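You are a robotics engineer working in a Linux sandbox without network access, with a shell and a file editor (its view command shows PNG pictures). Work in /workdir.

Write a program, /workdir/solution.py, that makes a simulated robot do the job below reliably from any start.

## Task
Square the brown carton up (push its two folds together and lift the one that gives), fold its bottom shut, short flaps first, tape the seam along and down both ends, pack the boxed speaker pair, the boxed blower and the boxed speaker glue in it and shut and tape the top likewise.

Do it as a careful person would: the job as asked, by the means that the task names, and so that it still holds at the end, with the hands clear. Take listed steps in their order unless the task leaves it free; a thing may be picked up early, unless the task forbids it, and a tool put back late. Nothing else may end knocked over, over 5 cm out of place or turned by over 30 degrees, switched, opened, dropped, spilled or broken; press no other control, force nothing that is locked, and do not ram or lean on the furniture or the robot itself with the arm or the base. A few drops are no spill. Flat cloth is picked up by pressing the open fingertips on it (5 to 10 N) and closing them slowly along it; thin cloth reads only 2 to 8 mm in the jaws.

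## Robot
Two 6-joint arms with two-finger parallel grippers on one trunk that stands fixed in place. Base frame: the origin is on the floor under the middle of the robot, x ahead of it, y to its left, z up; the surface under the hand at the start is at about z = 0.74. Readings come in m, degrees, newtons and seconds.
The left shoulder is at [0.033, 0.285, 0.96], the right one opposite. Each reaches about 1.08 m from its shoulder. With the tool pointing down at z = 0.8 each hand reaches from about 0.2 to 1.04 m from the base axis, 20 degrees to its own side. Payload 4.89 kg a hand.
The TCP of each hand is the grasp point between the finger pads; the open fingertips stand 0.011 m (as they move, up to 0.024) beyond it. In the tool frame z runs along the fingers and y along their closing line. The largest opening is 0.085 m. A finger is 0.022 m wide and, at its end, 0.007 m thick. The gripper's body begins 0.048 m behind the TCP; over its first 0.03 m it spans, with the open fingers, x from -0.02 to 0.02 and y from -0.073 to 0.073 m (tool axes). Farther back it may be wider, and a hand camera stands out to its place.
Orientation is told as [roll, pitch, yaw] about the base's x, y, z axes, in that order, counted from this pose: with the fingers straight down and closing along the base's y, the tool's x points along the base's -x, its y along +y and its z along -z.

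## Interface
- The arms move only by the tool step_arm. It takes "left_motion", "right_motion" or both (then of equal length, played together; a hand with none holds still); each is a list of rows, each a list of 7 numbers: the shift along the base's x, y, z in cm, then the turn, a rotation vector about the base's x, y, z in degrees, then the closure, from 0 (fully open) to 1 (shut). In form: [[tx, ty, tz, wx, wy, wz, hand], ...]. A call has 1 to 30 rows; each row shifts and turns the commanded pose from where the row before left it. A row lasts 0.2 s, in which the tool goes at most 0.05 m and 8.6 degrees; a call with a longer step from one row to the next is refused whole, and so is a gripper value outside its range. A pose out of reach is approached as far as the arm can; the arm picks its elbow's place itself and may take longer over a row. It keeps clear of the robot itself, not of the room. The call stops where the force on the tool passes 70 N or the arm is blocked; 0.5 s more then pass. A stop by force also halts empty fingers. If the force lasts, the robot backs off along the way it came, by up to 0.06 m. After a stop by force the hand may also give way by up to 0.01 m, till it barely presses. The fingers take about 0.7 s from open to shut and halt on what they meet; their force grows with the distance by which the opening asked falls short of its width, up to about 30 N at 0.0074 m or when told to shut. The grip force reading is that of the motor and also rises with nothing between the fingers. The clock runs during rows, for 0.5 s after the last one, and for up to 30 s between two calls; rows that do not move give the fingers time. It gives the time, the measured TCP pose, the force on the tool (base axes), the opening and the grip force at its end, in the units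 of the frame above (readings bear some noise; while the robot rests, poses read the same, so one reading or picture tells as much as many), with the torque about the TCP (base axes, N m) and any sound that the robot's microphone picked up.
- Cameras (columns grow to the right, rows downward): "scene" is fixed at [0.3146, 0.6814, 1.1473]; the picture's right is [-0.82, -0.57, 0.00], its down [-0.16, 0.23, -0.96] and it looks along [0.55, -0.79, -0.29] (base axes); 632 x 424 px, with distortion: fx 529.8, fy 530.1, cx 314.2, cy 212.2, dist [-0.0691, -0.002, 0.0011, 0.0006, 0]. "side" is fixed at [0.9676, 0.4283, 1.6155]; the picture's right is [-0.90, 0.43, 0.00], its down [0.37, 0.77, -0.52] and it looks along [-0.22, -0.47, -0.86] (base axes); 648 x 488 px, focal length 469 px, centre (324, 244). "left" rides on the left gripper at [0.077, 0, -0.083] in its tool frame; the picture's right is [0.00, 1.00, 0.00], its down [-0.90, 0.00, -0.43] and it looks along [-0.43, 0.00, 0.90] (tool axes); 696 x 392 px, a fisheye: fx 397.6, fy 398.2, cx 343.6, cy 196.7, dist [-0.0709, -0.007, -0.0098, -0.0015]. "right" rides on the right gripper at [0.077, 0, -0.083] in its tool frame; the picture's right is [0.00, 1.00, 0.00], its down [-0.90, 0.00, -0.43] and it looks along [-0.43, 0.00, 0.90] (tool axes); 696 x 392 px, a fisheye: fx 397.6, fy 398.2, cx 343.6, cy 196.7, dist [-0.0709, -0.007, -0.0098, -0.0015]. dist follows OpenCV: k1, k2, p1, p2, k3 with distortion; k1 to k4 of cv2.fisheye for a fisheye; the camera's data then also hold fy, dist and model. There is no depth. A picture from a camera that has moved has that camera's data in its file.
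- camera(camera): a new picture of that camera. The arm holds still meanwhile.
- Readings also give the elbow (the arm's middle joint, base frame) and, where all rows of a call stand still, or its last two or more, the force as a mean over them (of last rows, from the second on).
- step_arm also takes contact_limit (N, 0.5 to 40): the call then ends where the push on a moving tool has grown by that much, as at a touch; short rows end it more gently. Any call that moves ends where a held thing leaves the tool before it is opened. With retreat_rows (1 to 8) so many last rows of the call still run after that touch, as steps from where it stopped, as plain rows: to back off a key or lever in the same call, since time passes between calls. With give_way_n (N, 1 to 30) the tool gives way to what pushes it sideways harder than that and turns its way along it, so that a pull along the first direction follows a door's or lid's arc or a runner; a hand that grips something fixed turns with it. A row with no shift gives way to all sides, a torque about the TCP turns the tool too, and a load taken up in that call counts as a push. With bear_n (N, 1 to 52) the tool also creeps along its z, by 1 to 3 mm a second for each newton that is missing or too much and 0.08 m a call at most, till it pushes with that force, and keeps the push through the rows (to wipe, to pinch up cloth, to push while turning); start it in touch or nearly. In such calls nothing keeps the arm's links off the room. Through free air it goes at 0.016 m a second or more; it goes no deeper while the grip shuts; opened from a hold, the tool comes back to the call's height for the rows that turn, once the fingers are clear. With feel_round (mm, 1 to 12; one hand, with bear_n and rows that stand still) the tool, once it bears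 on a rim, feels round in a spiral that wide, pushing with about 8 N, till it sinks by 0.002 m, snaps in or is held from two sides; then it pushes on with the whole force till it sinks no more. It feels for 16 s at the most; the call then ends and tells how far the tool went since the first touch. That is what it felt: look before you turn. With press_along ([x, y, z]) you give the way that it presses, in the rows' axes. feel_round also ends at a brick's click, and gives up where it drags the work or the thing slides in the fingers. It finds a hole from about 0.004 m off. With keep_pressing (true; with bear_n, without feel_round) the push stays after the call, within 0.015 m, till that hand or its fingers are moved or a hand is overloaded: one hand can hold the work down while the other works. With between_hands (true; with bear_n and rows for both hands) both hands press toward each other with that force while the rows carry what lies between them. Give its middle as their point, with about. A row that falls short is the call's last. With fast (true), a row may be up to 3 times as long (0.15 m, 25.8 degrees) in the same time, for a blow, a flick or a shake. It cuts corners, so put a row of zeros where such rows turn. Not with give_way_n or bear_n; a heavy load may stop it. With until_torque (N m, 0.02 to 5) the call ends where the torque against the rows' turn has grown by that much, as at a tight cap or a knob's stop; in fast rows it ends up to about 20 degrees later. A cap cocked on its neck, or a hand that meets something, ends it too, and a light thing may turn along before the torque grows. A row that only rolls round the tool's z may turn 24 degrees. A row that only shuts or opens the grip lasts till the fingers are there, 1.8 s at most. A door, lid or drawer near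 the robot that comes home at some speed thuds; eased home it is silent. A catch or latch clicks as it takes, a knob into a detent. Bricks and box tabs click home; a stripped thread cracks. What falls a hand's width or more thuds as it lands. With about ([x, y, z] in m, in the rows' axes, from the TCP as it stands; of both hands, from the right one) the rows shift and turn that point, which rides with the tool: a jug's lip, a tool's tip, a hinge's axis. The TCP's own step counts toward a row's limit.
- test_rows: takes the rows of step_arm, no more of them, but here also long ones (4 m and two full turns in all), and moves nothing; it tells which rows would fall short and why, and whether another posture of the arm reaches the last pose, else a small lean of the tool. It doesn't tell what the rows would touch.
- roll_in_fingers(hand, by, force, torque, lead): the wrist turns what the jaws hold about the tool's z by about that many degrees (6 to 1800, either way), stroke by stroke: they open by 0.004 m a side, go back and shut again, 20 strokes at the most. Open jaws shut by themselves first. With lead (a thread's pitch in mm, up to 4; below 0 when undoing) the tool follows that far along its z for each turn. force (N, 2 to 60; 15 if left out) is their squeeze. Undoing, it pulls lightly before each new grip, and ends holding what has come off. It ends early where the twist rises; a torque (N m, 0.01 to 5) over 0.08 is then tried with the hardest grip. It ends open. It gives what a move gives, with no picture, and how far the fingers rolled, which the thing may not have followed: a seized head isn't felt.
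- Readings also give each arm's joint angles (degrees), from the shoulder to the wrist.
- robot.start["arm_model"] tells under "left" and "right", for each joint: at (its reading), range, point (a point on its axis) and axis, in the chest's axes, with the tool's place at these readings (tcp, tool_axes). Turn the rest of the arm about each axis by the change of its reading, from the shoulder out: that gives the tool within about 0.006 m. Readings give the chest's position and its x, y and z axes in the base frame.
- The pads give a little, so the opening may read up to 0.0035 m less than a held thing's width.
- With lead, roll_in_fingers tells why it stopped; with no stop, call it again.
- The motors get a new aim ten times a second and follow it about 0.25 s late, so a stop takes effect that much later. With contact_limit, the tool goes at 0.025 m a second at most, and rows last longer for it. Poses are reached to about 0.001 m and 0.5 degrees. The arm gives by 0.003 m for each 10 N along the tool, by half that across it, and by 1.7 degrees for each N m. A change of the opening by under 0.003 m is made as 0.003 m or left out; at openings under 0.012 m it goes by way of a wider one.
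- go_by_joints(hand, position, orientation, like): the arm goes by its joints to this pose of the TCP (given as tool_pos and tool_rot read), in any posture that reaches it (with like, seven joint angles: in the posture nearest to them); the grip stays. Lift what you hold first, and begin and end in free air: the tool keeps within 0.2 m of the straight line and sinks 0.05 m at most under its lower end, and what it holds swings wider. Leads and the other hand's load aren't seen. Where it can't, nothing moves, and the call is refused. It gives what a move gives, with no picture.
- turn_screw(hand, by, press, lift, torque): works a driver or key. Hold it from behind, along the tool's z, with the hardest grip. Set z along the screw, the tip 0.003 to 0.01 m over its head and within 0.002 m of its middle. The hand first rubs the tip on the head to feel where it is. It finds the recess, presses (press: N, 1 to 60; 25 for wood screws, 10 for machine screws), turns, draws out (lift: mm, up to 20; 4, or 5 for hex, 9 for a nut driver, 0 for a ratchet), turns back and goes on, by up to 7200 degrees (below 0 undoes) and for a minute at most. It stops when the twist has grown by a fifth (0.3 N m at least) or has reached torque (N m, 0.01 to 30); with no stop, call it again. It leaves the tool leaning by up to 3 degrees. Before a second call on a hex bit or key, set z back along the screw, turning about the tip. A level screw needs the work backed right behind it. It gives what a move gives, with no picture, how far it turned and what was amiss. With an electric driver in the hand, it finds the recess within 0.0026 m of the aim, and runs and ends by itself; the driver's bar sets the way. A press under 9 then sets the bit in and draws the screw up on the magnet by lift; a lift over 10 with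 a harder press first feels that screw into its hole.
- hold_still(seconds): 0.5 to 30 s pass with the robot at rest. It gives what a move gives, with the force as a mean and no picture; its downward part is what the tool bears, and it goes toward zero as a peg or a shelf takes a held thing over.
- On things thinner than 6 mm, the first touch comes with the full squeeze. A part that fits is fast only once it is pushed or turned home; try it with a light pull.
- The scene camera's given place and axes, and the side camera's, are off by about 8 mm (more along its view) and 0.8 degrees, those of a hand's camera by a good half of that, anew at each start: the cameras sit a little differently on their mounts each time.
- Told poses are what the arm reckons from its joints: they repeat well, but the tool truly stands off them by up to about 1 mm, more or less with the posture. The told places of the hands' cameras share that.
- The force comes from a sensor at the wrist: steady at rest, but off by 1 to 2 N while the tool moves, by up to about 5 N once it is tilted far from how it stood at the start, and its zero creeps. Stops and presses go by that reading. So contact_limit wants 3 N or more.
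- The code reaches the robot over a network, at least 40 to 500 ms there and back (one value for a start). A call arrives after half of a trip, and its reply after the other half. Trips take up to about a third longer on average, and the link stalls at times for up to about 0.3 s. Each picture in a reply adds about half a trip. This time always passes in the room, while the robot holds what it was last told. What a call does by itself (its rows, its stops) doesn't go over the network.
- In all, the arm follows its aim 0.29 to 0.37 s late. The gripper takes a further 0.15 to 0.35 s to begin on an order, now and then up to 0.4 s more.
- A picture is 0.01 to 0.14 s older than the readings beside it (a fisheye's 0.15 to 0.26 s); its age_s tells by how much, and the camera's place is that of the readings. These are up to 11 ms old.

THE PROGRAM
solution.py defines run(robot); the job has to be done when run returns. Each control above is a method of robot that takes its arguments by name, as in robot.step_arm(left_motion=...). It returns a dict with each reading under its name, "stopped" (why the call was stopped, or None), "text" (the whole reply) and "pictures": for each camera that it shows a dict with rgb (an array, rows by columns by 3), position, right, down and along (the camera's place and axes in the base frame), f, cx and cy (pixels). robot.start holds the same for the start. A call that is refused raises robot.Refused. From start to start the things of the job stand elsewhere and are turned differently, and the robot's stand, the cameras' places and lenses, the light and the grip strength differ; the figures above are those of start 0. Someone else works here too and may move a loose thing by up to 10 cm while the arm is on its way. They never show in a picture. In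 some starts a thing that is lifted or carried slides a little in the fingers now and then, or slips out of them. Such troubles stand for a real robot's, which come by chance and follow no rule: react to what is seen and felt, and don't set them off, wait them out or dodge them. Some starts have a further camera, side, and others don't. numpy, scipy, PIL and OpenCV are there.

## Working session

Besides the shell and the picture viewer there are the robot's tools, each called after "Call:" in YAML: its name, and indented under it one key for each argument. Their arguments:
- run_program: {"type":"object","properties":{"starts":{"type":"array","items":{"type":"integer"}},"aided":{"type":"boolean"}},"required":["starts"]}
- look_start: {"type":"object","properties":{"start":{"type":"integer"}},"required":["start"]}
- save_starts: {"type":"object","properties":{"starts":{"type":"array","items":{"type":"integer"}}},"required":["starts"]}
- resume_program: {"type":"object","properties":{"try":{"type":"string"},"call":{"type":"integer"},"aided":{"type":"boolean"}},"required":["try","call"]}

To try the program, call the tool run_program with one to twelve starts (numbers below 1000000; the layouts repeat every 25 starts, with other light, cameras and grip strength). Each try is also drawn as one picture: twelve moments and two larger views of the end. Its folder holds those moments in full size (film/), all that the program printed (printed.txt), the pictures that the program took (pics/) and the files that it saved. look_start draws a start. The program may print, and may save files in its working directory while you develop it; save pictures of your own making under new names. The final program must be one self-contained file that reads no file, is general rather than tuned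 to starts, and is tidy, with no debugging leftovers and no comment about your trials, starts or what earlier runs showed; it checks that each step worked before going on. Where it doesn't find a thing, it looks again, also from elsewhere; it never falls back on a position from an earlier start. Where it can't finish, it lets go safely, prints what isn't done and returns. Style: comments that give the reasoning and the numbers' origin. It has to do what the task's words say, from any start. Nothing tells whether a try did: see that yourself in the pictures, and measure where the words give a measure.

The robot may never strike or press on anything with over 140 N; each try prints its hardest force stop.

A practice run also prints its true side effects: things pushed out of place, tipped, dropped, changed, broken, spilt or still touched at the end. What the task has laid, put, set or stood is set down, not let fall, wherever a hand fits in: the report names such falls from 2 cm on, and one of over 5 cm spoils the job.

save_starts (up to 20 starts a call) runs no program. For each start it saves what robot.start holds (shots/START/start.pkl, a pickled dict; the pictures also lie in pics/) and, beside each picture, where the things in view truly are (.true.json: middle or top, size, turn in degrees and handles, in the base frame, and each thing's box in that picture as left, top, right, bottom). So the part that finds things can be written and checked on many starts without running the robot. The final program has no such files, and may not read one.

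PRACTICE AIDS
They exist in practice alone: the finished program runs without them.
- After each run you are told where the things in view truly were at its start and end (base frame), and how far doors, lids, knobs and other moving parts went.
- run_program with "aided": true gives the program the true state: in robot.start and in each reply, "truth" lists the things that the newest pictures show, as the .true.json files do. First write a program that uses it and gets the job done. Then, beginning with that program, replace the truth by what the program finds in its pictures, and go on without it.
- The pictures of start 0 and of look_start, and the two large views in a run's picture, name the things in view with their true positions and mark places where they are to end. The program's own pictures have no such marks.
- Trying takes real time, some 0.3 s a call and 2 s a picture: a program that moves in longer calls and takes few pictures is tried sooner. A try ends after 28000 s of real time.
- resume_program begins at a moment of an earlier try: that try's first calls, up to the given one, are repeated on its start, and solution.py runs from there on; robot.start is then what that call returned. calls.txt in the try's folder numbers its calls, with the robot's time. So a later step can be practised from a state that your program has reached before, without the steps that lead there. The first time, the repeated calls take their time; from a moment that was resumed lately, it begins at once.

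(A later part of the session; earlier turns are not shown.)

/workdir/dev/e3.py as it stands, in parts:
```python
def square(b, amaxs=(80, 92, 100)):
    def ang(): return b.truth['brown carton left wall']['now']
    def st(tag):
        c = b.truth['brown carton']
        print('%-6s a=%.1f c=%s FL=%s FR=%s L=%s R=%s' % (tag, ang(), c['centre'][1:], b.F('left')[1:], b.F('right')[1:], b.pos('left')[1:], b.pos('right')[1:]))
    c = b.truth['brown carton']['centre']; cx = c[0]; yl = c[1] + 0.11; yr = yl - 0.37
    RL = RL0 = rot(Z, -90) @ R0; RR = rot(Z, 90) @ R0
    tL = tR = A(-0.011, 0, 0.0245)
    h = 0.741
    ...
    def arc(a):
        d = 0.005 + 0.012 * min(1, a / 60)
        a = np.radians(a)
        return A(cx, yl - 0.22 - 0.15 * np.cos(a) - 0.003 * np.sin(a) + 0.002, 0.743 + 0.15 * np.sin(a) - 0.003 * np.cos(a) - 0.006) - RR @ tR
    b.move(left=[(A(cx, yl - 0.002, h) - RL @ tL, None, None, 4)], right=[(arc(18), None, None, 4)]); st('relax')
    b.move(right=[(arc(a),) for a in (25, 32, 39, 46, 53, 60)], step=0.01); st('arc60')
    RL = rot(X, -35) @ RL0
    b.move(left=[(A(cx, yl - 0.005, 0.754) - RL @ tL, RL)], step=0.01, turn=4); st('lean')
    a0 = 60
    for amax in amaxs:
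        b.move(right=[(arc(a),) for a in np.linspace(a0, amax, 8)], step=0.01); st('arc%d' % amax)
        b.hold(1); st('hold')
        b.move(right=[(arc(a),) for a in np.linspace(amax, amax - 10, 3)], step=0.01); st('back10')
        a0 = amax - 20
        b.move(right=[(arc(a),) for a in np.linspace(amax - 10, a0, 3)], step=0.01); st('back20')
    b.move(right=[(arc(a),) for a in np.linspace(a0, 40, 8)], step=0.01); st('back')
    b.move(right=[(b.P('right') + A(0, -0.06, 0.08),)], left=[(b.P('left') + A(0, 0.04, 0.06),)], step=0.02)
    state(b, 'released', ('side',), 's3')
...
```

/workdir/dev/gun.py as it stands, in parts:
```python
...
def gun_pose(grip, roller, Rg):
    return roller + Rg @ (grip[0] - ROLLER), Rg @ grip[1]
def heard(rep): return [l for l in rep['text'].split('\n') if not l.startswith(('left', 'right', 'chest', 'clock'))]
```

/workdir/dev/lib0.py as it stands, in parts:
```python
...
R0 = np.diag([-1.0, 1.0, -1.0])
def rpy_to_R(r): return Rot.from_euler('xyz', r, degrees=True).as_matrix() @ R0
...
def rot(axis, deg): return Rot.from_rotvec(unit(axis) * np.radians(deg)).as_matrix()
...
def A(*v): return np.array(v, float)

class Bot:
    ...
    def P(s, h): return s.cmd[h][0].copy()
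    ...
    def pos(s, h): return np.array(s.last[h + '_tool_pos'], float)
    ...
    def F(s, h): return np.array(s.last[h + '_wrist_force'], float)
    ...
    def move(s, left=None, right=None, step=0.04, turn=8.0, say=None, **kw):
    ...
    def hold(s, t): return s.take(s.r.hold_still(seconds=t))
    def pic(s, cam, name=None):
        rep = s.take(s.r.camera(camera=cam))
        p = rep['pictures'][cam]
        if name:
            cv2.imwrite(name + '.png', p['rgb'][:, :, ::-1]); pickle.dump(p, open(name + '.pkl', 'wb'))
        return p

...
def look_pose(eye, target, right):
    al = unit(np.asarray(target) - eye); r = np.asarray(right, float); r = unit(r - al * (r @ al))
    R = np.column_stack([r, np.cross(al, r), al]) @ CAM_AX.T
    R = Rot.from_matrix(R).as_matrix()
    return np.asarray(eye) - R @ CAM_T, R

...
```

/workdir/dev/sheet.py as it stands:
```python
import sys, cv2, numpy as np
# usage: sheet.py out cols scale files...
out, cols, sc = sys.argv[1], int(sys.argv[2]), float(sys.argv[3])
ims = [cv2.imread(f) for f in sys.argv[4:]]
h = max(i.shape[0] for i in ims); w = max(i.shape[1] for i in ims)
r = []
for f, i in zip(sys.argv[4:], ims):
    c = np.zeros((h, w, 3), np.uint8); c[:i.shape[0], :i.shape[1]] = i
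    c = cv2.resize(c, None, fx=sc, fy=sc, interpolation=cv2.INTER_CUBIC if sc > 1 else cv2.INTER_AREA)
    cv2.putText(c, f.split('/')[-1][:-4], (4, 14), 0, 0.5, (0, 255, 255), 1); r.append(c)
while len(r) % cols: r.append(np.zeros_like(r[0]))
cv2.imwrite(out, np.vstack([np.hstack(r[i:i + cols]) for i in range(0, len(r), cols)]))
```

Call:
run_program:
  starts: [24]
  aided: true

```text
start 24: the program ran to its end; ended at 93 s after 66 calls; force stops 0; side effects: spares carton left top is still touched; spares gun is still touched; picture: runs/014_start24/film.png
truly, at the start (base frame, m): brown carton middle [0.704, -0.16, 0.742], turned -90.0 degrees; boxed speaker pair middle [0.946, -0.048, 0.755], turned -102.0 degrees; brown carton inside top [0.659, -0.16, 0.818], turned -90.0 degrees; boxed blower middle [0.713, 0.082, 0.755], turned -160.0 degrees; boxed speaker glue middle [0.812, 0.091, 0.758], turned -96.0 degrees; brown carton right bottom flap middle [0.619, -0.345, 0.744], turned to -0.0 degrees (shut 90.0, open 0.0); brown carton back bottom flap middle [0.615, -0.31, 0.751], turned to 0.0 degrees (shut 90.0, open 0.0); brown carton back wall middle [0.704, -0.31, 0.751], turned to 178.0 degrees (shut 90.0, open 0.0); brown carton back top flap middle [0.793, -0.31, 0.751], turned to 0.0 degrees (shut 90.0, open 0.0); red tape gun middle [0.818, -0.589, 0.769], turned 13.0 degrees; brown carton front bottom flap middle [0.615, -0.16, 0.742], turned to 0.0 degrees (shut 90.0, open 0.0); brown carton left bottom flap middle [0.619, -0.125, 0.748], turned to 0.0 degrees (shut 90.0, open 0.0); brown carton left wall middle [0.704, -0.125, 0.748], turned to 2.0 degrees (shut 90.0, open 0.0); brown carton front top flap middle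 [0.793, -0.16, 0.742], turned to 0.0 degrees (shut 90.0, open 0.0); brown carton left top flap middle [0.789, -0.125, 0.748], turned to 0.0 degrees (shut 90.0, open 0.0)
truly, at the end (base frame, m): brown carton middle [0.705, -0.16, 0.742], turned -90.0 degrees; boxed speaker pair middle [0.946, -0.048, 0.755], turned -102.0 degrees; brown carton inside top [0.66, -0.16, 0.819], turned -90.0 degrees; boxed blower middle [0.713, 0.082, 0.755], turned -160.0 degrees; boxed speaker glue middle [0.812, 0.091, 0.758], turned -96.0 degrees; brown carton left top flap middle [0.79, -0.125, 0.748], turned to 0.3 degrees (shut 90.0, open 0.0); red tape gun middle [0.726, -0.125, 0.918], turned 179.0 degrees; brown carton front top flap middle [0.794, -0.16, 0.742], turned to -0.0 degrees (shut 90.0, open 0.0); brown carton left wall middle [0.705, -0.125, 0.748], turned to 2.0 degrees (shut 90.0, open 0.0); brown carton left bottom flap middle [0.62, -0.124, 0.748], turned to 0.3 degrees (shut 90.0, open 0.0); brown carton front bottom flap middle [0.616, -0.16, 0.742], turned to -0.0 degrees (shut 90.0, open 0.0); brown carton back top flap middle [0.793, -0.31, 0.751], turned to 0.0 degrees (shut 90.0, open 0.0); brown carton back wall middle [0.704, -0.31, 0.751], turned to 178.0 degrees (shut 90.0, open 0.0); brown carton back bottom flap middle [0.616, -0.309, 0.751], turned to 0.0 degrees (shut 90.0, open 0.0); carton leaflet middle [1.129, -0.333, 0.873], turned -83.0 degrees
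truly, parts that move: brown carton right bottom flap turns from 90 (shut) to 0 (open) degrees: -0 at the start, -0 to -0 on the way, -0 at the end; brown carton back bottom flap turns from 90 (shut) to 0 (open) degrees: 0 at the start, 0 to 0 on the way, 0 at the end; brown carton back wall turns from 90 (shut) to 0 (open) degrees: 178 at the start, 178 to 178 on the way, 178 at the end; brown carton back top flap turns from 90 (shut) to 0 (open) degrees: 0 at the start, 0 to 0 on the way, 0 at the end; brown carton front bottom flap turns from 90 (shut) to 0 (open) degrees: 0 at the start, 0 to 0 on the way, -0 at the end; brown carton left bottom flap turns from 90 (shut) to 0 (open) degrees: 0 at the start, 0 to 0.3 on the way, 0.3 at the end; brown carton left wall turns from 90 (shut) to 0 (open) degrees: 2 at the start, 2 to 2 on the way, 2 at the end; brown carton front top flap turns from 90 (shut) to 0 (open) degrees: 0 at the start, 0 to 0 on the way, -0 at the end
1.5] w=0.0221 g=27
lift t=9.1 stopped:  right p=[0.7792, -0.6158, 0.9681] r=[-0.1, 0.4, 13.0] F=[-0.4, -0.1, -4.2] w=0.0221 g=27
{'name': 'red tape gun', 'centre': [0.824, -0.587, 0.942], 'size': [0.307, 0.125, 0.058], 'yaw': 13.0, 'tilt': 34, 'foot_top_z': [0.831, 1.053], 'handles': [[0.753, -0.622, 0.995]]}
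in hand [-0.0561 -0.018  -0.0069] [  0.  -34.1  -0. ]
pin t=14.8 stopped:  left p=[0.7904, -0.0604, 0.7727] r=[0.0, -30.3, -89.9] F=[-4.2, 1.4, 16.9] w=0.0000 g=17
[ 0.72  -0.125  0.9  ] 0 F [ 0.8  0.7 -3. ] T [-0.19, 0.09, 0.06]  [] [] set()
in hand [-0.0568 -0.0176 -0.0065] [  0.  -33.8   0. ]
[ 0.71  -0.125  0.79 ] 0 F [ 1.6  0.4 -3. ] T [-0.16, 0.15, 0.16]  [] [] set()
[ 0.71  -0.125  0.77 ] 0 F [ 1.3  0.5 -3.1] T [-0.15, 0.13, 0.13]  [] [] set()
[ 0.71  -0.125  0.759] 0 F [2.4 0.6 4.2] T [-0.25, 0.21, 0.17]  [] [] set()
[ 0.69  -0.125  0.759] 0 F [3.  0.8 3.9] T [-0.22, 0.27, 0.25]  [] [] set()
[ 0.66  -0.125  0.759] 0 F [2.4 0.7 3.8] T [-0.19, 0.25, 0.18]  [] [] set()
[ 0.63  -0.125  0.759] 0 F [ 2.3 -0.1  4.5] T [-0.24, 0.21, 0.15]  [] [] set()
[ 0.62  -0.125  0.79 ] 0 F [ 1.5  0.7 -3.6] T [-0.11, 0.14, 0.16]  [] [] set()
[ 0.62  -0.125  0.81 ] 0 F [ 1.7  0.1 -3.6] T [-0.03, 0.14, 0.14]  [] [] set()
[ 0.71  -0.125  0.79 ] 25 F [ 1.2  0.4 -3.4] T [-0.11, 0.26, 0.09]  [] [] set()
[ 0.71  -0.125  0.77 ] 25 F [ 1.3 -0.2 -3. ] T [-0.15, 0.29, 0.11]  [] [] set()
[ 0.71  -0.125  0.759] 25 F [0.4 0.2 3.3] T [-0.08, 0.03, 0.11]  [] [] set()
[ 0.69  -0.125  0.759] 25 F [2.6 0.6 2.7] T [-0.14, -0.18, 0.2]  [] [] set()
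[ 0.66  -0.125  0.759] 25 F [2.4 1.1 3. ] T [-0.17, -0.23, 0.17]  [] [] set()
[ 0.63  -0.125  0.759] 25 F [ 2.6 -0.4  3.4] T [-0.16, -0.28, 0.18]  [] [] set()
[ 0.62  -0.125  0.79 ] 25 F [ 1.1  0.3 -4.2] T [-0.01, 0.23, 0.05]  [] [] set()
[ 0.62  -0.125  0.81 ] 25 F [ 0.9  0.2 -4.6] T [0.01, 0.23, 0.06]  [] [] set()
[ 0.71  -0.125  0.79 ] -25 F [ 1.5  1.5 -2.2] T [-0.3, -0.08, 0.2]  [] [] set()
[ 0.71  -0.125  0.77 ] -25 F [ 1.3  1.2 -2.4] T [-0.26, -0.08, 0.16]  [] [] set()
[ 0.71  -0.125  0.759] -25 F [1.5 1.1 2.1] T [-0.28, 0.31, 0.11]  [] [] set()
[ 0.69  -0.125  0.759] -25 F [1.7 1.7 1.7] T [-0.27, 0.32, 0.12]  [] [] set()
[ 0.66  -0.125  0.759] -25 F [1.6 1.5 1.5] T [-0.34, 0.37, 0.2]  [] [] set()
[ 0.63  -0.125  0.759] -25 F [1.5 1.8 1.5] T [-0.34, 0.25, 0.12]  [] [] set()
[ 0.62  -0.125  0.79 ] -25 F [ 1.3  0.9 -2.9] T [-0.16, -0.09, 0.14]  [] [] set()
[ 0.62  -0.125  0.81 ] -25 F [ 1.2  1.1 -2.8] T [-0.19, -0.09, 0.11]  [] [] set()
```

```bash
cd /workdir; python dev/sheet.py tmp/a.png 2 1.0 runs/014_start24/{a0,s0,a2,s2}.png
```

```text
(no output)
```

View /workdir/tmp/a.png

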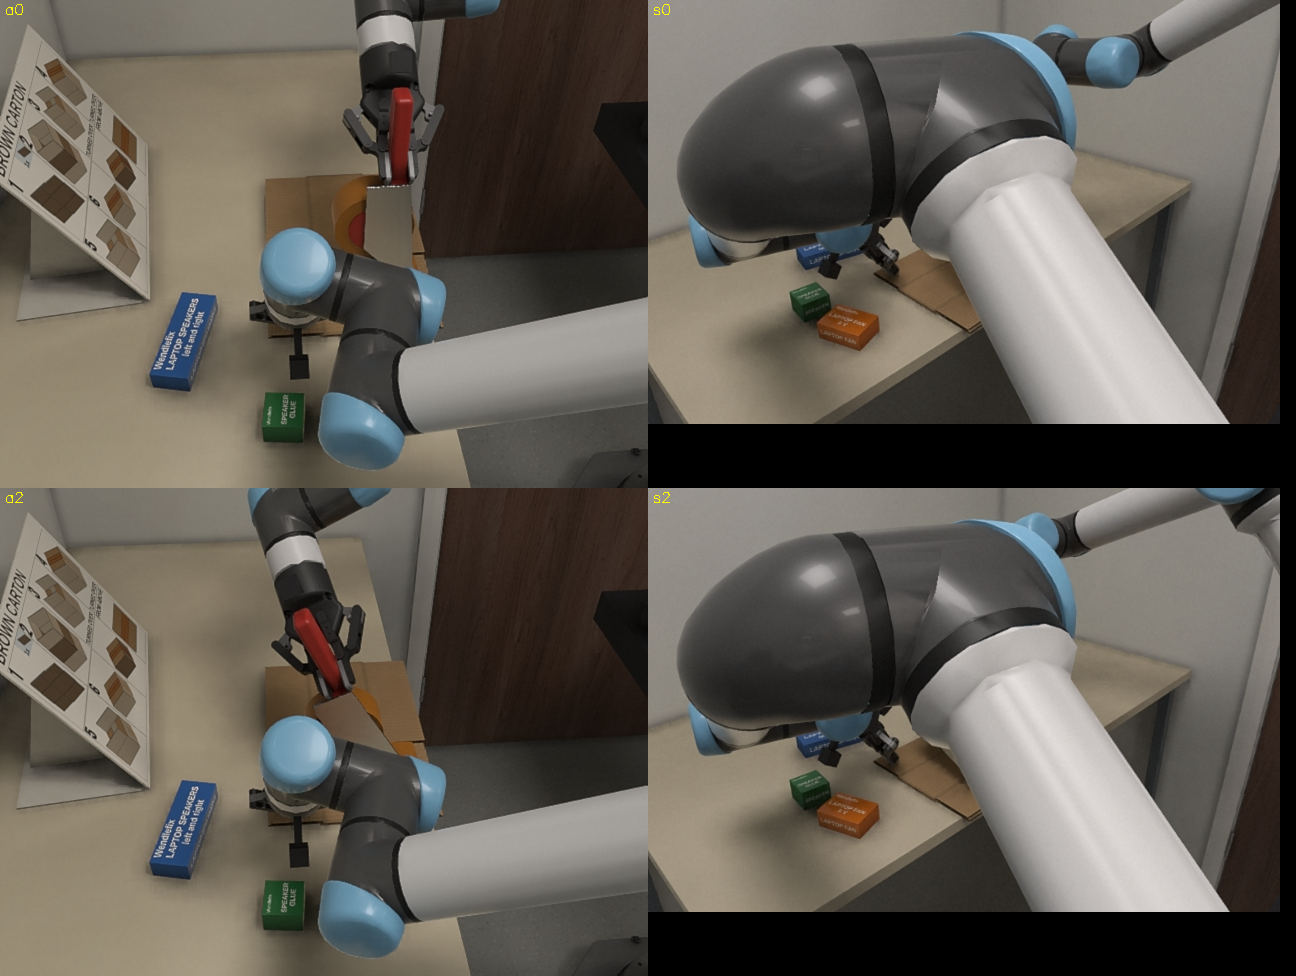

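View /workdir/runs/014_start24/film.png

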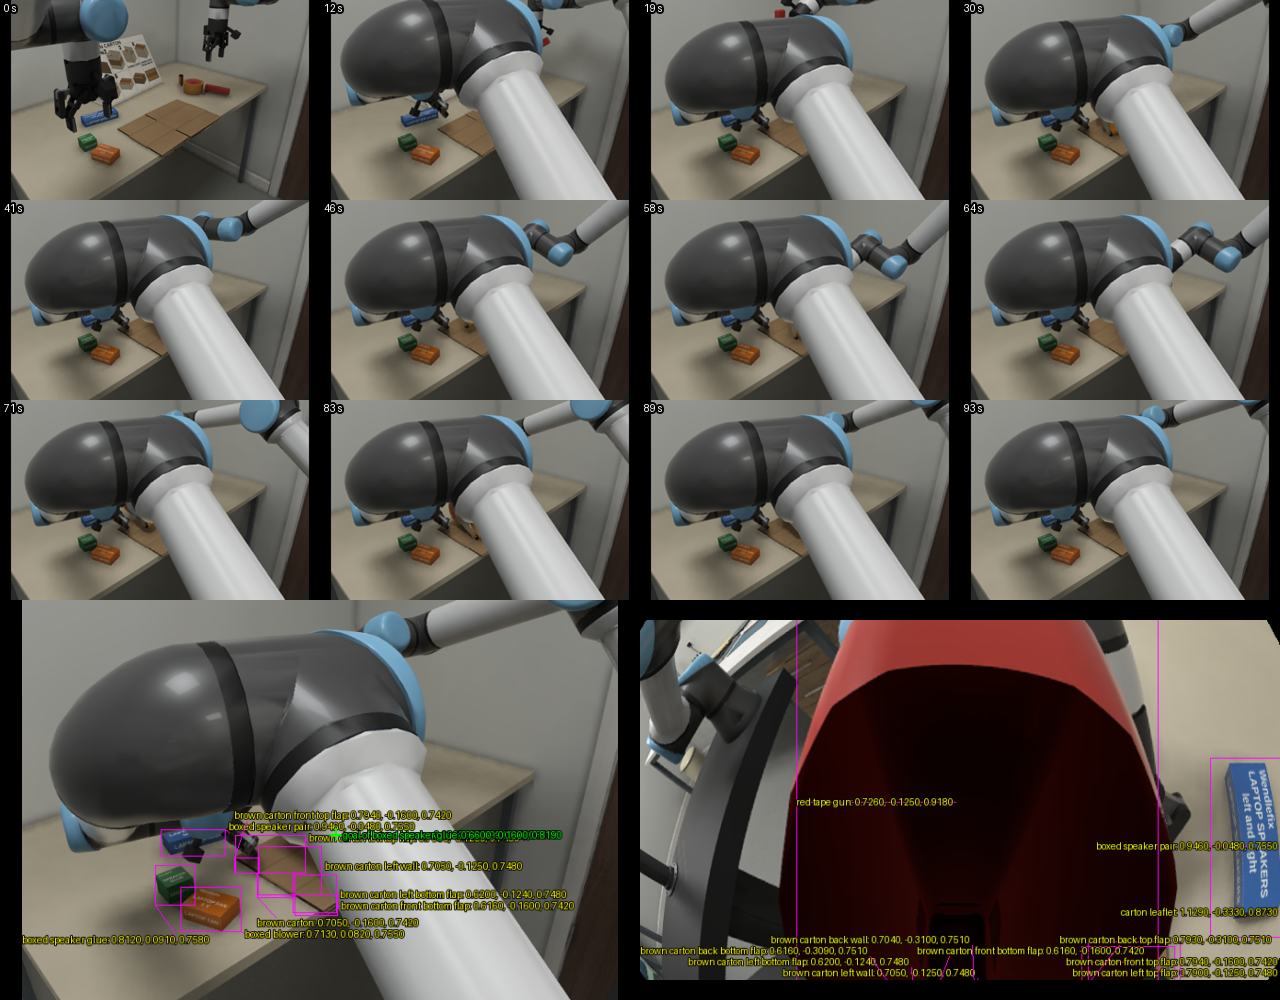

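```bash
cd /workdir/dev; cat > e6.py <<'EOF'
def run(robot):
    b = Bot(robot)
    grip = (A(-0.0568, -0.0175, -0.0065), rpy_to_R([0, -33.8, 0]))
    def G(lean): return rot(Y, -lean) @ np.column_stack([-Z, X, -Y])      # lean > 0: handle toward -x (ahead)
    names = set(b.truth)
    def go(pt, lean, **kw):
        rep = b.move(right=[gun_pose(grip, A(*pt), G(lean))], **kw)
        rep2 = b.hold(0.5)
        print(np.round(pt, 3), lean, 'F', b.F('right'), 'T', rep2['right_wrist_torque'], (rep['stopped'] or '')[:20], heard(rep), heard(rep2), b.truth.get('brown carton',{}).get('centre'))
    y = -0.125
    go((0.66, y, 0.85), 0)
    b.move(left=[(b.P('left') + A(0, 0.05, 0.1),), look_pose(A(0.70, 0.13, 0.87), A(0.68, -0.125, 0.79), X)])
    b.pic('left', 'l0')
    go((0.64, y, 0.77), 0)
    go((0.64, y, 0.751), 0, step=0.002)
    b.pic('left', 'l1')
    for x in (0.66, 0.70, 0.73): go((x, y, 0.751), 0, step=0.005)
    go((0.73, y, 0.79), 0, step=0.005)
    b.pic('left', 'l2')
    go((0.72, y, 0.77), 0)
    go((0.72, y, 0.751), 0, step=0.002)
    for x in (0.70, 0.66): go((x, y, 0.751), 0, step=0.005)
    go((0.65, y, 0.79), 0, step=0.005)
    b.pic('left', 'l3')
EOF
cat lib0.py kin.py cam.py gun.py e6.py > ../solution.py; tail -3 ../runs/014_start24/calls.txt
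```

```text
64 90.4 s camera
65 92.0 s step_arm
66 93.1 s hold_still
```

Call:
resume_program:
  try: "014_start24"
  call: 66
  aided: true

```text
start 24: the program ran to its end; ended at 133 s after 29 calls; force stops 0; side effects: spares gun is still touched; picture: runs/015_start24/film.png
truly, at the start (base frame, m): brown carton middle [0.704, -0.16, 0.742], turned -90.0 degrees; boxed speaker pair middle [0.946, -0.048, 0.755], turned -102.0 degrees; brown carton inside top [0.659, -0.16, 0.818], turned -90.0 degrees; boxed blower middle [0.713, 0.082, 0.755], turned -160.0 degrees; boxed speaker glue middle [0.812, 0.091, 0.758], turned -96.0 degrees; brown carton right bottom flap middle [0.619, -0.345, 0.744], turned to -0.0 degrees (shut 90.0, open 0.0); brown carton back bottom flap middle [0.615, -0.31, 0.751], turned to 0.0 degrees (shut 90.0, open 0.0); brown carton back wall middle [0.704, -0.31, 0.751], turned to 178.0 degrees (shut 90.0, open 0.0); brown carton back top flap middle [0.793, -0.31, 0.751], turned to 0.0 degrees (shut 90.0, open 0.0); red tape gun middle [0.818, -0.589, 0.769], turned 13.0 degrees; brown carton front bottom flap middle [0.615, -0.16, 0.742], turned to 0.0 degrees (shut 90.0, open 0.0); brown carton left bottom flap middle [0.619, -0.125, 0.748], turned to 0.0 degrees (shut 90.0, open 0.0); brown carton left wall middle [0.704, -0.125, 0.748], turned to 2.0 degrees (shut 90.0, open 0.0); brown carton front top flap middle [0.793, -0.16, 0.742], turned to 0.0 degrees (shut 90.0, open 0.0); brown carton left top flap middle [0.789, -0.125, 0.748], turned to 0.0 degrees (shut 90.0, open 0.0)
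truly, at the end (base frame, m): brown carton middle [0.705, -0.158, 0.742], turned -90.0 degrees; boxed speaker pair middle [0.946, -0.048, 0.755], turned -102.0 degrees; brown carton inside top [0.66, -0.158, 0.818], turned -90.0 degrees; boxed blower middle [0.713, 0.082, 0.755], turned -160.0 degrees; boxed speaker glue middle [0.812, 0.091, 0.758], turned -96.0 degrees; red tape gun middle [0.699, -0.127, 0.932], turned -118.0 degrees; brown carton left wall middle [0.704, -0.122, 0.748], turned to 2.0 degrees (shut 90.0, open 0.0); brown carton left bottom flap middle [0.62, -0.123, 0.748], turned to 0.2 degrees (shut 90.0, open 0.0); brown carton left top flap middle [0.789, -0.122, 0.748], turned to 0.2 degrees (shut 90.0, open 0.0); brown carton front bottom flap middle [0.616, -0.158, 0.742], turned to 0.1 degrees (shut 90.0, open 0.0); brown carton front top flap middle [0.794, -0.157, 0.742], turned to 0.0 degrees (shut 90.0, open 0.0); brown carton back wall middle [0.706, -0.307, 0.751], turned to 178.0 degrees (shut 90.0, open 0.0); brown carton back bottom flap middle [0.617, -0.308, 0.751], turned to 0.0 degrees (shut 90.0, open 0.0); brown carton back top flap middle [0.795, -0.307, 0.751], turned to 0.0 degrees (shut 90.0, open 0.0)
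truly, parts that move: brown carton right bottom flap turns from 90 (shut) to 0 (open) degrees: -0 at the start, -0 to -0 on the way, 0 at the end; brown carton back bottom flap turns from 90 (shut) to 0 (open) degrees: 0 at the start, 0 to 0 on the way, 0 at the end; brown carton back wall turns from 90 (shut) to 0 (open) degrees: 178 at the start, 178 to 178 on the way, 178 at the end; brown carton back top flap turns from 90 (shut) to 0 (open) degrees: 0 at the start, 0 to 0 on the way, 0 at the end; brown carton front bottom flap turns from 90 (shut) to 0 (open) degrees: 0 at the start, 0 to 0.1 on the way, 0.1 at the end; brown carton left bottom flap turns from 90 (shut) to 0 (open) degrees: 0 at the start, 0 to 0.4 on the way, 0.2 at the end; brown carton left wall turns from 90 (shut) to 0 (open) degrees: 2 at the start, 2 to 2 on the way, 2 at the end; brown carton front top flap turns from 90 (shut) to 0 (open) degrees: 0 at the start, 0 to 0 on the way, 0 at the end
[ 0.66  -0.125  0.85 ] 0 F [ 1.3  0.7 -3.1] T [-0.16, 0.12, 0.11]  [] [] [0.705, -0.16, 0.742]
[ 0.64  -0.125  0.77 ] 0 F [ 1.3  0.5 -2.6] T [-0.21, 0.14, 0.13]  [] [] [0.705, -0.157, 0.742]
[ 0.64  -0.125  0.751] 0 F [ 2.3  1.7 17.9] T [-0.27, 0.79, 0.12]  [] [] [0.705, -0.157, 0.742]
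[ 0.66  -0.125  0.751] 0 F [-0.8  0.5 12.9] T [-0.08, 1.16, 0.06]  [] [] [0.705, -0.157, 0.742]
[ 0.7   -0.125  0.751] 0 F [-0.5  0.7 12.4] T [-0.13, 1.15, 0.06]  [] [] [0.705, -0.157, 0.742]
[ 0.73  -0.125  0.751] 0 F [-0.6  0.3 12. ] T [-0.08, 1.17, 0.06]  [] [] [0.705, -0.157, 0.742]
[ 0.73  -0.125  0.79 ] 0 F [ 1.1  0.  -3.2] T [-0.08, 0.1, 0.08]  [] [] [0.705, -0.157, 0.742]
[ 0.72  -0.125  0.77 ] 0 F [ 1.3  0.7 -2.5] T [-0.22, 0.12, 0.14]  [] [] [0.705, -0.157, 0.742]
[ 0.72  -0.125  0.751] 0 F [ 3.2  2.2 17.1] T [-0.26, 0.56, 0.15]  [] [] [0.705, -0.158, 0.742]
[ 0.7   -0.125  0.751] 0 F [ 3.9  1.3 17.9] T [-0.16, 0.54, 0.12]  [] [] [0.705, -0.158, 0.742]
[ 0.66  -0.125  0.751] 0 F [ 3.7  1.6 18.3] T [-0.19, 0.56, 0.13]  [] [] [0.705, -0.158, 0.742]
[ 0.65  -0.125  0.79 ] 0 F [ 1.3  0.3 -3.6] T [-0.06, 0.13, 0.11]  [] [] [0.705, -0.158, 0.742]
```

```bash
cd /workdir; python dev/sheet.py tmp/a.png 2 1.0 runs/015_start24/l?.png
```

```text
(no output)
```

View /workdir/tmp/a.png

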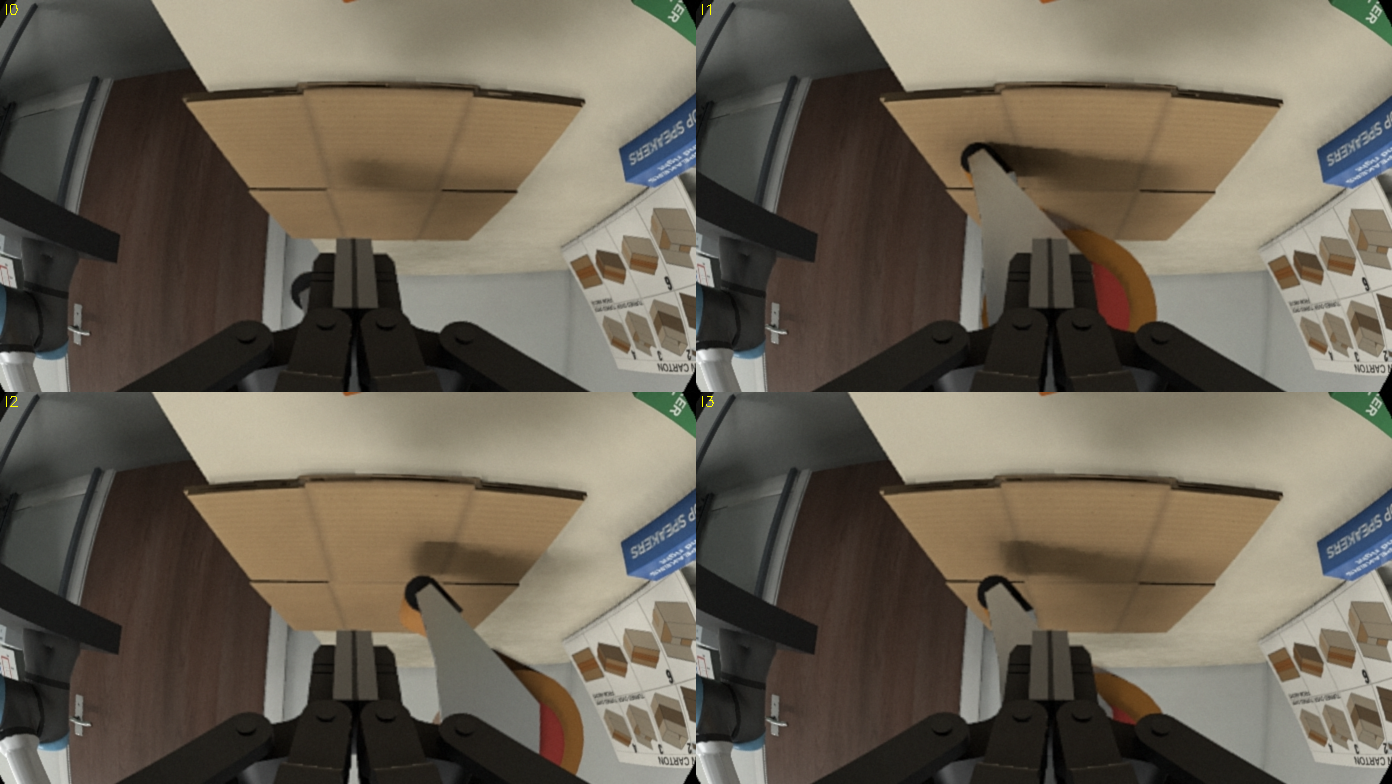

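```bash
cd /workdir; sed -n '/^def run/,$p' runs/008_start24/solution.py; cut -c1-200 runs/008_start24/printed.txt | tail -40; python dev/sheet.py tmp/a.png 2 1.0 runs/008_start24/s?_side.png
```

```text
def run(robot):
    b = Bot(robot)
    b.move(left=[(A(0.7, -0.04, 0.85), R0, 1.0)], right=[(A(0.7, -0.43, 0.85), R0, 1.0)])
    square(b)
down   a=2.0 c=[-0.159, 0.743] FL=[4.4 3.7] FR=[-4.   6.1] L=[-0.04    0.7663] R=[-0.4313  0.7677]
push   a=2.0 c=[-0.158, 0.742] FL=[8.1 3.6] FR=[-11.4   6.8] L=[-0.0426  0.7663] R=[-0.4295  0.7682]
push   a=2.0 c=[-0.158, 0.742] FL=[17.2  3.9] FR=[-21.3   6.8] L=[-0.0427  0.7659] R=[-0.4288  0.7687]
push   a=2.0 c=[-0.157, 0.742] FL=[29.7  5.4] FR=[-31.3   6. ] L=[-0.0431  0.7657] R=[-0.4278  0.7689]
push   a=2.0 c=[-0.157, 0.742] FL=[36.5  7.3] FR=[-41.1   7.2] L=[-0.0442  0.7663] R=[-0.4275  0.769 ]
push   a=2.0 c=[-0.157, 0.742] FL=[43.3  6.8] FR=[-47.2   6.9] L=[-0.0443  0.7664] R=[-0.4273  0.7692]
push   a=2.0 c=[-0.156, 0.742] FL=[47.1  8.8] FR=[-49.7   6.2] L=[-0.0445  0.7663] R=[-0.4271  0.7693]
preload 0.035975000000000035
lift   a=2.0 c=[-0.156, 0.742] FL=[47.4  8.9] FR=[-48.2   0.1] L=[-0.0444  0.7662] R=[-0.4268  0.7709]
lift   a=4.4 c=[-0.156, 0.742] FL=[47.3  9. ] FR=[-47.3   2.1] L=[-0.0444  0.7662] R=[-0.4264  0.7756]
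lift   a=6.1 c=[-0.156, 0.742] FL=[47.1  8.3] FR=[-47.6   3. ] L=[-0.0444  0.7662] R=[-0.4261  0.7799]
lift   a=7.8 c=[-0.156, 0.742] FL=[47.4  8.6] FR=[-47.1   4.2] L=[-0.0444  0.7662] R=[-0.4257  0.7844]
relax  a=10.1 c=[-0.155, 0.747] FL=[7.5 4.9] FR=[-8.6  0.3] L=[-0.041   0.7666] R=[-0.4219  0.8093]
arc30  a=28.6 c=[-0.156, 0.742] FL=[10.9  6.9] FR=[-7.7  0.4] L=[-0.04    0.7679] R=[-0.4089  0.8362]
arc45  a=43.7 c=[-0.157, 0.742] FL=[14.   9.2] FR=[-10.7   4.8] L=[-0.0391  0.769 ] R=[-0.3866  0.8676]
arc60  a=58.0 c=[-0.158, 0.742] FL=[20.1  9.8] FR=[-15.9   7.3] L=[-0.0375  0.7691] R=[-0.3582  0.8909]
lean   a=57.9 c=[-0.154, 0.742] FL=[2.8 2.9] FR=[-7.4  7. ] L=[-0.0294  0.7711] R=[-0.3553  0.8901]
arc70  a=68.5 c=[-0.154, 0.742] FL=[6.9 3.4] FR=[-6.5  8.7] L=[-0.0275  0.7712] R=[-0.3314  0.9004]
arc80  a=79.2 c=[-0.155, 0.742] FL=[12.   3.5] FR=[-6.7 13.6] L=[-0.0259  0.7714] R=[-0.3058  0.9084]
arc90  a=91.6 c=[-0.16, 0.742] FL=[9.9 2.8] FR=[-3.2 18.5] L=[-0.0266  0.7708] R=[-0.2785  0.9117]
arc100 a=125.4 c=[-0.215, 0.756] FL=[8.3 0. ] FR=[-8.6  0.4] L=[-0.0273  0.7694] R=[-0.2544  0.8999]
arc110 a=132.7 c=[-0.223, 0.754] FL=[ 3.  -0.3] FR=[-2.1  2.8] L=[-0.0294  0.7697] R=[-0.226   0.8945]
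arc        t=30.8 c=[0.704, -0.223, 0.754] yaw=-90.0 tilt=6 | wall 132.7 | bot l,r,f,b:   0.0   0.0   0.0   0.0 | top:  -0.0   0.0   0.1   0.0
back100 a=119.8 c=[-0.234, 0.742] FL=[0.2 0.7] FR=[1.2 3.7] L=[-0.0299  0.7705] R=[-0.2516  0.9013]
back90 a=117.8 c=[-0.256, 0.742] FL=[0.1 0.7] FR=[0.9 3.3] L=[-0.0299  0.7704] R=[-0.2779  0.9039]
back80 a=118.1 c=[-0.282, 0.742] FL=[-0.2  0.9] FR=[1.7 4. ] L=[-0.0299  0.7704] R=[-0.3026  0.9036]
back70 a=122.5 c=[-0.318, 0.742] FL=[0.2 0.8] FR=[1.4 3.3] L=[-0.0299  0.7704] R=[-0.3291  0.8978]
back60 a=128.7 c=[-0.355, 0.742] FL=[0.  0.9] FR=[1.3 2.8] L=[-0.0298  0.7704] R=[-0.3523  0.8883]
back50 a=135.0 c=[-0.388, 0.742] FL=[0.1 0.8] FR=[3.5 9.3] L=[-0.0297  0.7705] R=[-0.3731  0.8773]
back40 a=135.1 c=[-0.402, 0.742] FL=[-0.1  0.9] FR=[13.8 44.4] L=[-0.0296  0.7711] R=[-0.3873  0.8768]
released   t=41.9 c=[0.704, -0.416, 0.742] yaw=-88.0 tilt=0 | wall  89.8 | bot l,r,f,b:   0.0   0.0   0.1   0.0 | top:  -0.0   1.6   0.1   0.0
later  a=89.8 c=[-0.416, 0.742] FL=[0.3 1. ] FR=[ 0.  -0.2] L=[0.0097 0.8302] R=[-0.4514  0.936 ]
```

View /workdir/tmp/a.png

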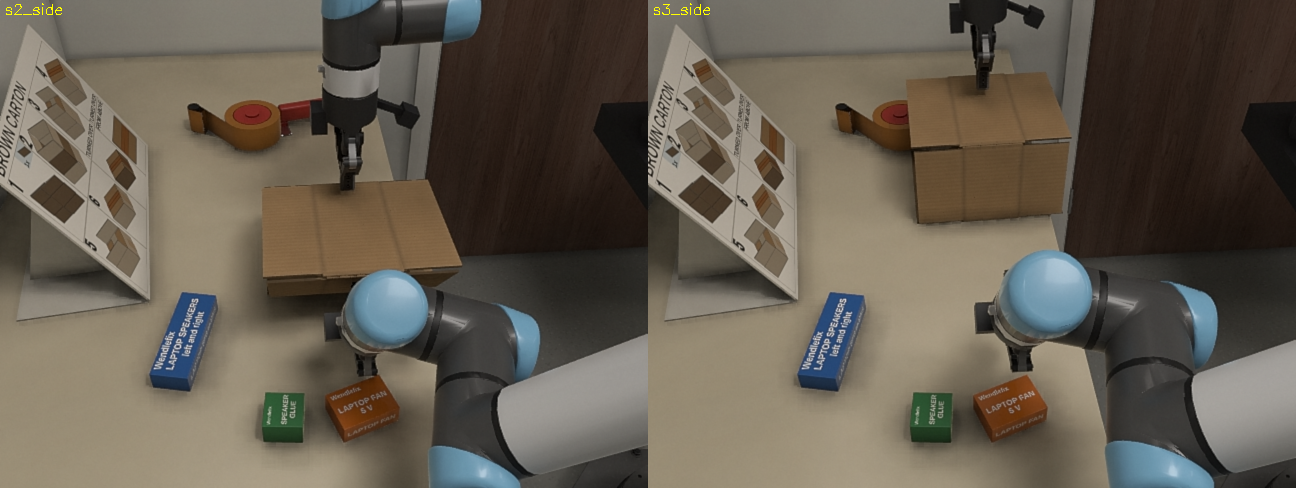

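```bash
cd /workdir/dev; python - <<'EOF'
s=open('e3.py').read()
s=s.replace("""        b.hold(1); st('hold')
        b.move(right=[(arc(a),) for a in np.linspace(amax, amax - 10, 3)], step=0.01); st('back10')
        a0 = amax - 20
        b.move(right=[(arc(a),) for a in np.linspace(amax - 10, a0, 3)], step=0.01); st('back20')
""","""        for t in (1, 3, 6, 10, 20): b.hold(t); st('hold%d' % t)
        a0 = amax
""").replace("amaxs=(80, 92, 100)","amaxs=(90,)").replace("""    b.move(right=[(arc(a),) for a in np.linspace(a0, 40, 8)], step=0.01); st('back')
""","""    for a in (85, 80, 70, 60, 50, 40):
        b.move(right=[(arc(a),)], step=0.005); b.hold(0.5); st('back')
""")
open('e7.py','w').write(s)
EOF
cat lib0.py kin.py cam.py gun.py e7.py > ../solution.py
```

```text
(no output)
```

Call:
run_program:
  starts: [24]
  aided: true

```text
start 24: the program ran to its end; ended at 91 s after 36 calls; force stops 0; side effects: none; picture: runs/016_start24/film.png
truly, at the start (base frame, m): brown carton middle [0.704, -0.16, 0.742], turned -90.0 degrees; boxed speaker pair middle [0.946, -0.048, 0.755], turned -102.0 degrees; brown carton inside top [0.659, -0.16, 0.818], turned -90.0 degrees; boxed blower middle [0.713, 0.082, 0.755], turned -160.0 degrees; boxed speaker glue middle [0.812, 0.091, 0.758], turned -96.0 degrees; brown carton right bottom flap middle [0.619, -0.345, 0.744], turned to -0.0 degrees (shut 90.0, open 0.0); brown carton back bottom flap middle [0.615, -0.31, 0.751], turned to 0.0 degrees (shut 90.0, open 0.0); brown carton back wall middle [0.704, -0.31, 0.751], turned to 178.0 degrees (shut 90.0, open 0.0); brown carton back top flap middle [0.793, -0.31, 0.751], turned to 0.0 degrees (shut 90.0, open 0.0); red tape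 gun middle [0.818, -0.589, 0.769], turned 13.0 degrees; brown carton front bottom flap middle [0.615, -0.16, 0.742], turned to 0.0 degrees (shut 90.0, open 0.0); brown carton left bottom flap middle [0.619, -0.125, 0.748], turned to 0.0 degrees (shut 90.0, open 0.0); brown carton left wall middle [0.704, -0.125, 0.748], turned to 2.0 degrees (shut 90.0, open 0.0); brown carton front top flap middle [0.793, -0.16, 0.742], turned to 0.0 degrees (shut 90.0, open 0.0); brown carton left top flap middle [0.789, -0.125, 0.748], turned to 0.0 degrees (shut 90.0, open 0.0)
truly, at the end (base frame, m): brown carton middle [0.704, -0.164, 0.742], turned -90.0 degrees; boxed speaker pair middle [0.946, -0.048, 0.755], turned -102.0 degrees; brown carton inside top [0.66, -0.164, 0.818], turned -90.0 degrees; boxed blower middle [0.713, 0.082, 0.755], turned -160.0 degrees; boxed speaker glue middle [0.812, 0.091, 0.758], turned -96.0 degrees; brown carton left wall middle [0.704, -0.105, 0.798], turned to 44.9 degrees (shut 90.0, open 0.0); brown carton left top flap middle [0.789, -0.105, 0.798], turned to 0.0 degrees (shut 90.0, open 0.0); brown carton left bottom flap middle [0.619, -0.106, 0.798], turned to 0.0 degrees (shut 90.0, open 0.0); brown carton right wall middle [0.705, -0.328, 0.795], turned to 44.9 degrees (shut 90.0, open 0.0); brown carton back wall middle [0.705, -0.27, 0.852], turned to 135.1 degrees (shut 90.0, open 0.0); brown carton right bottom flap middle [0.62, -0.328, 0.795], turned to -0.0 degrees (shut 90.0, open 0.0); brown carton right top flap middle [0.79, -0.328, 0.795], turned to -0.0 degrees (shut 90.0, open 0.0); brown carton front top flap middle [0.793, -0.164, 0.742], turned to 0.0 degrees (shut 90.0, open 0.0); brown carton front bottom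 flap middle [0.616, -0.164, 0.742], turned to 0.0 degrees (shut 90.0, open 0.0); brown carton back bottom flap middle [0.616, -0.27, 0.852], turned to 0.0 degrees (shut 90.0, open 0.0); brown carton back top flap middle [0.794, -0.27, 0.852], turned to 0.0 degrees (shut 90.0, open 0.0)
truly, parts that move: brown carton right bottom flap turns from 90 (shut) to 0 (open) degrees: -0 at the start, -0 to -0 on the way, -0 at the end; brown carton back bottom flap turns from 90 (shut) to 0 (open) degrees: 0 at the start, 0 to 0 on the way, 0 at the end; brown carton back wall turns from 90 (shut) to 0 (open) degrees: 178 at the start, 84.5 to 178 on the way, 135.1 at the end; brown carton back top flap turns from 90 (shut) to 0 (open) degrees: 0 at the start, 0 to 0 on the way, 0 at the end; brown carton front bottom flap turns from 90 (shut) to 0 (open) degrees: 0 at the start, 0 to 0 on the way, 0 at the end; brown carton left bottom flap turns from 90 (shut) to 0 (open) degrees: 0 at the start, 0 to 0 on the way, 0 at the end; brown carton left wall turns from 90 (shut) to 0 (open) degrees: 2 at the start, 2 to 95.5 on the way, 44.9 at the end; brown carton front top flap turns from 90 (shut) to 0 (open) degrees: 0 at the start, 0 to 0 on the way, 0 at the end
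54] R=[-0.4307  0.7657]
push   a=2.4 c=[-0.16, 0.742] FL=[27.9  2.6] FR=[-28.5  -0.1] L=[-0.0392  0.7656] R=[-0.4302  0.7663]
push   a=2.5 c=[-0.16, 0.742] FL=[33.7  4. ] FR=[-34.5   0.3] L=[-0.0394  0.7656] R=[-0.43    0.7666]
push   a=2.6 c=[-0.16, 0.742] FL=[35.6  2.9] FR=[-38.    1.5] L=[-0.0393  0.7656] R=[-0.4299  0.767 ]
push   a=2.7 c=[-0.16, 0.742] FL=[38.9  4.1] FR=[-38.1   0.9] L=[-0.0395  0.7658] R=[-0.4299  0.7671]
lift   a=4.6 c=[-0.16, 0.742] FL=[38.7  3.8] FR=[-38.1   1. ] L=[-0.0395  0.7658] R=[-0.4298  0.7721]
lift   a=6.8 c=[-0.16, 0.742] FL=[38.3  2.8] FR=[-36.8   2. ] L=[-0.0395  0.7658] R=[-0.4293  0.7779]
lift   a=8.9 c=[-0.16, 0.742] FL=[37.8  3.4] FR=[-35.7   2.9] L=[-0.0397  0.7657] R=[-0.4288  0.783 ]
lift   a=10.7 c=[-0.161, 0.742] FL=[37.   3.5] FR=[-35.1   3.6] L=[-0.04    0.7657] R=[-0.4286  0.788 ]
relax  a=14.9 c=[-0.16, 0.744] FL=[7.2 1.2] FR=[-7.1  0.1] L=[-0.0381  0.7654] R=[-0.4256  0.8056]
arc60  a=62.0 c=[-0.163, 0.742] FL=[2.5 0.1] FR=[-3.4  0.6] L=[-0.0399  0.7645] R=[-0.358  0.891]
lean   a=65.4 c=[-0.164, 0.749] FL=[ 2.  -0.4] FR=[-3.   0.6] L=[-0.0313  0.7682] R=[-0.3582  0.8906]
arc90  a=95.5 c=[-0.164, 0.751] FL=[ 1.5 -1. ] FR=[-2.4  0.5] L=[-0.0313  0.768 ] R=[-0.283  0.912]
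hold1  a=95.5 c=[-0.165, 0.751] FL=[ 1.3 -0.8] FR=[-2.3  0.3] L=[-0.0314  0.768 ] R=[-0.2833  0.912 ]
hold3  a=95.5 c=[-0.165, 0.751] FL=[ 1.1 -0.3] FR=[-2.3  0. ] L=[-0.0314  0.768 ] R=[-0.2833  0.912 ]
hold6  a=95.5 c=[-0.165, 0.751] FL=[ 1.2 -0.6] FR=[-2.3 -0.1] L=[-0.0314  0.768 ] R=[-0.2833  0.912 ]
hold10 a=95.5 c=[-0.165, 0.751] FL=[ 1.2 -0.6] FR=[-2.1  0. ] L=[-0.0314  0.768 ] R=[-0.2832  0.912 ]
hold20 a=95.5 c=[-0.165, 0.751] FL=[ 1.4 -0.6] FR=[-2.3  0.1] L=[-0.0314  0.768 ] R=[-0.2833  0.912 ]
back   a=90.6 c=[-0.165, 0.75] FL=[ 1.1 -0.6] FR=[-1.2  0.3] L=[-0.0315  0.768 ] R=[-0.2958  0.9109]
back   a=85.5 c=[-0.164, 0.75] FL=[ 1.  -0.5] FR=[-1.5 -0.1] L=[-0.0314  0.768 ] R=[-0.3091  0.9089]
back   a=76.0 c=[-0.164, 0.749] FL=[ 1.2 -0.4] FR=[-1.3  0.6] L=[-0.0314  0.7681] R=[-0.3338  0.9017]
back   a=66.1 c=[-0.164, 0.748] FL=[ 1.3 -0.2] FR=[-0.6  0.7] L=[-0.0315  0.7681] R=[-0.3572  0.8906]
back   a=56.1 c=[-0.164, 0.748] FL=[0.8 0.2] FR=[-1.3  0.3] L=[-0.0315  0.7681] R=[-0.3785  0.8746]
back   a=46.5 c=[-0.164, 0.747] FL=[0.6 0.9] FR=[-1.1  0.3] L=[-0.0315  0.7681] R=[-0.3967  0.856 ]
released   t=90.4 c=[0.704, -0.164, 0.742] yaw=-90.0 tilt=0 | wall  44.9 | bot l,r,f,b:   0.0  -0.0   0.0   0.0 | top:   0.0  -0.0   0.0   0.0
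```

```bash
cd /workdir/dev; cat > e8.py <<'EOF'
def tip_len(w): return 0.0245 - 0.0135 * (w / 0.085) ** 2.2
def run(robot):
    b = Bot(robot)
    def ang(): return b.truth['brown carton left wall']['now']
    def st(tag):
        c = b.truth['brown carton']
        print('%-6s a=%.1f c=%s FL=%s FR=%s L=%s R=%s' % (tag, ang(), c['centre'][1:], b.F('left')[1:], b.F('right')[1:], b.pos('left')[1:], b.pos('right')[1:]))
    cx = 0.704
    RL = RL0 = rot(Z, -90) @ R0; tL = A(-0.011, 0, 0.0245)
    yl = b.truth['brown carton']['centre'][1] + 0.11
    RL = rot(X, -35) @ RL0
    w = 0.03
    def V(th, deep=0.0):
        lean = min(50, 90 - th / 2); t = np.radians(th); l = np.radians(lean)
        hinge = A(cx, yl - 0.22 - 0.15 * np.cos(t), 0.743 + 0.15 * np.sin(t))
        R = rot(X, lean) @ R0
        e = -R[:, 1]                       # from the upper to the lower fingertip
        n = A(0, -np.sin(t), -np.cos(t))    # the right wall's outward normal
        s = (0.003 - w * (e @ n) - 0.003 * n[2]) / n[1]
        U = hinge + A(0, s, 0.003)
        return U + e * w / 2 + R[:, 2] * (deep - tip_len(w)), R, 1 - w / 0.085
    b.move(left=[(A(cx, yl + 0.02, 0.78) - RL @ tL, RL), (A(cx, yl + 0.002, 0.746) - RL @ tL, RL)], right=[V(45, -0.07), V(45, -0.02)], step=0.02); st('near')
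    b.move(right=[V(45)], step=0.005); st('seat')
    for top in (120, 128, 135):
        a0 = int(ang())
        if a0 < 95:
            b.move(right=[V(a) for a in np.linspace(a0, 95, 8)], step=0.01); st('V95')
        b.move(right=[V(102, 0.002)], step=0.01); st('V102')
        b.move(left=[(b.P('left') + A(0, 0.06, 0),)], step=0.02); st('away')
        for a in np.linspace(102, top, 4)[1:]:
            b.move(right=[V(a, 0.002)], step=0.006); st('V%d' % a)
        b.pic('side', 'v%d' % top)
        b.move(right=[V(a, 0.001) for a in np.linspace(top, 90, 6)], step=0.01); st('V90')
        b.move(right=[V(a, -0.003) for a in np.linspace(90, 80, 3)], step=0.01); st('V80')
        b.move(right=[V(75, -0.05)], step=0.01); st('free')
        yl = b.truth['brown carton']['centre'][1] + 0.11
        b.move(left=[(A(cx, yl + 0.002, 0.746) - RL @ tL, RL)], right=[V(ang(), -0.03), V(ang())], step=0.01); st('seat')
EOF
cat lib0.py kin.py cam.py gun.py e8.py > ../solution.py; tail -3 ../runs/016_start24/calls.txt
```

```text
34 88.7 s hold_still
35 90.4 s step_arm
36 90.5 s camera
```

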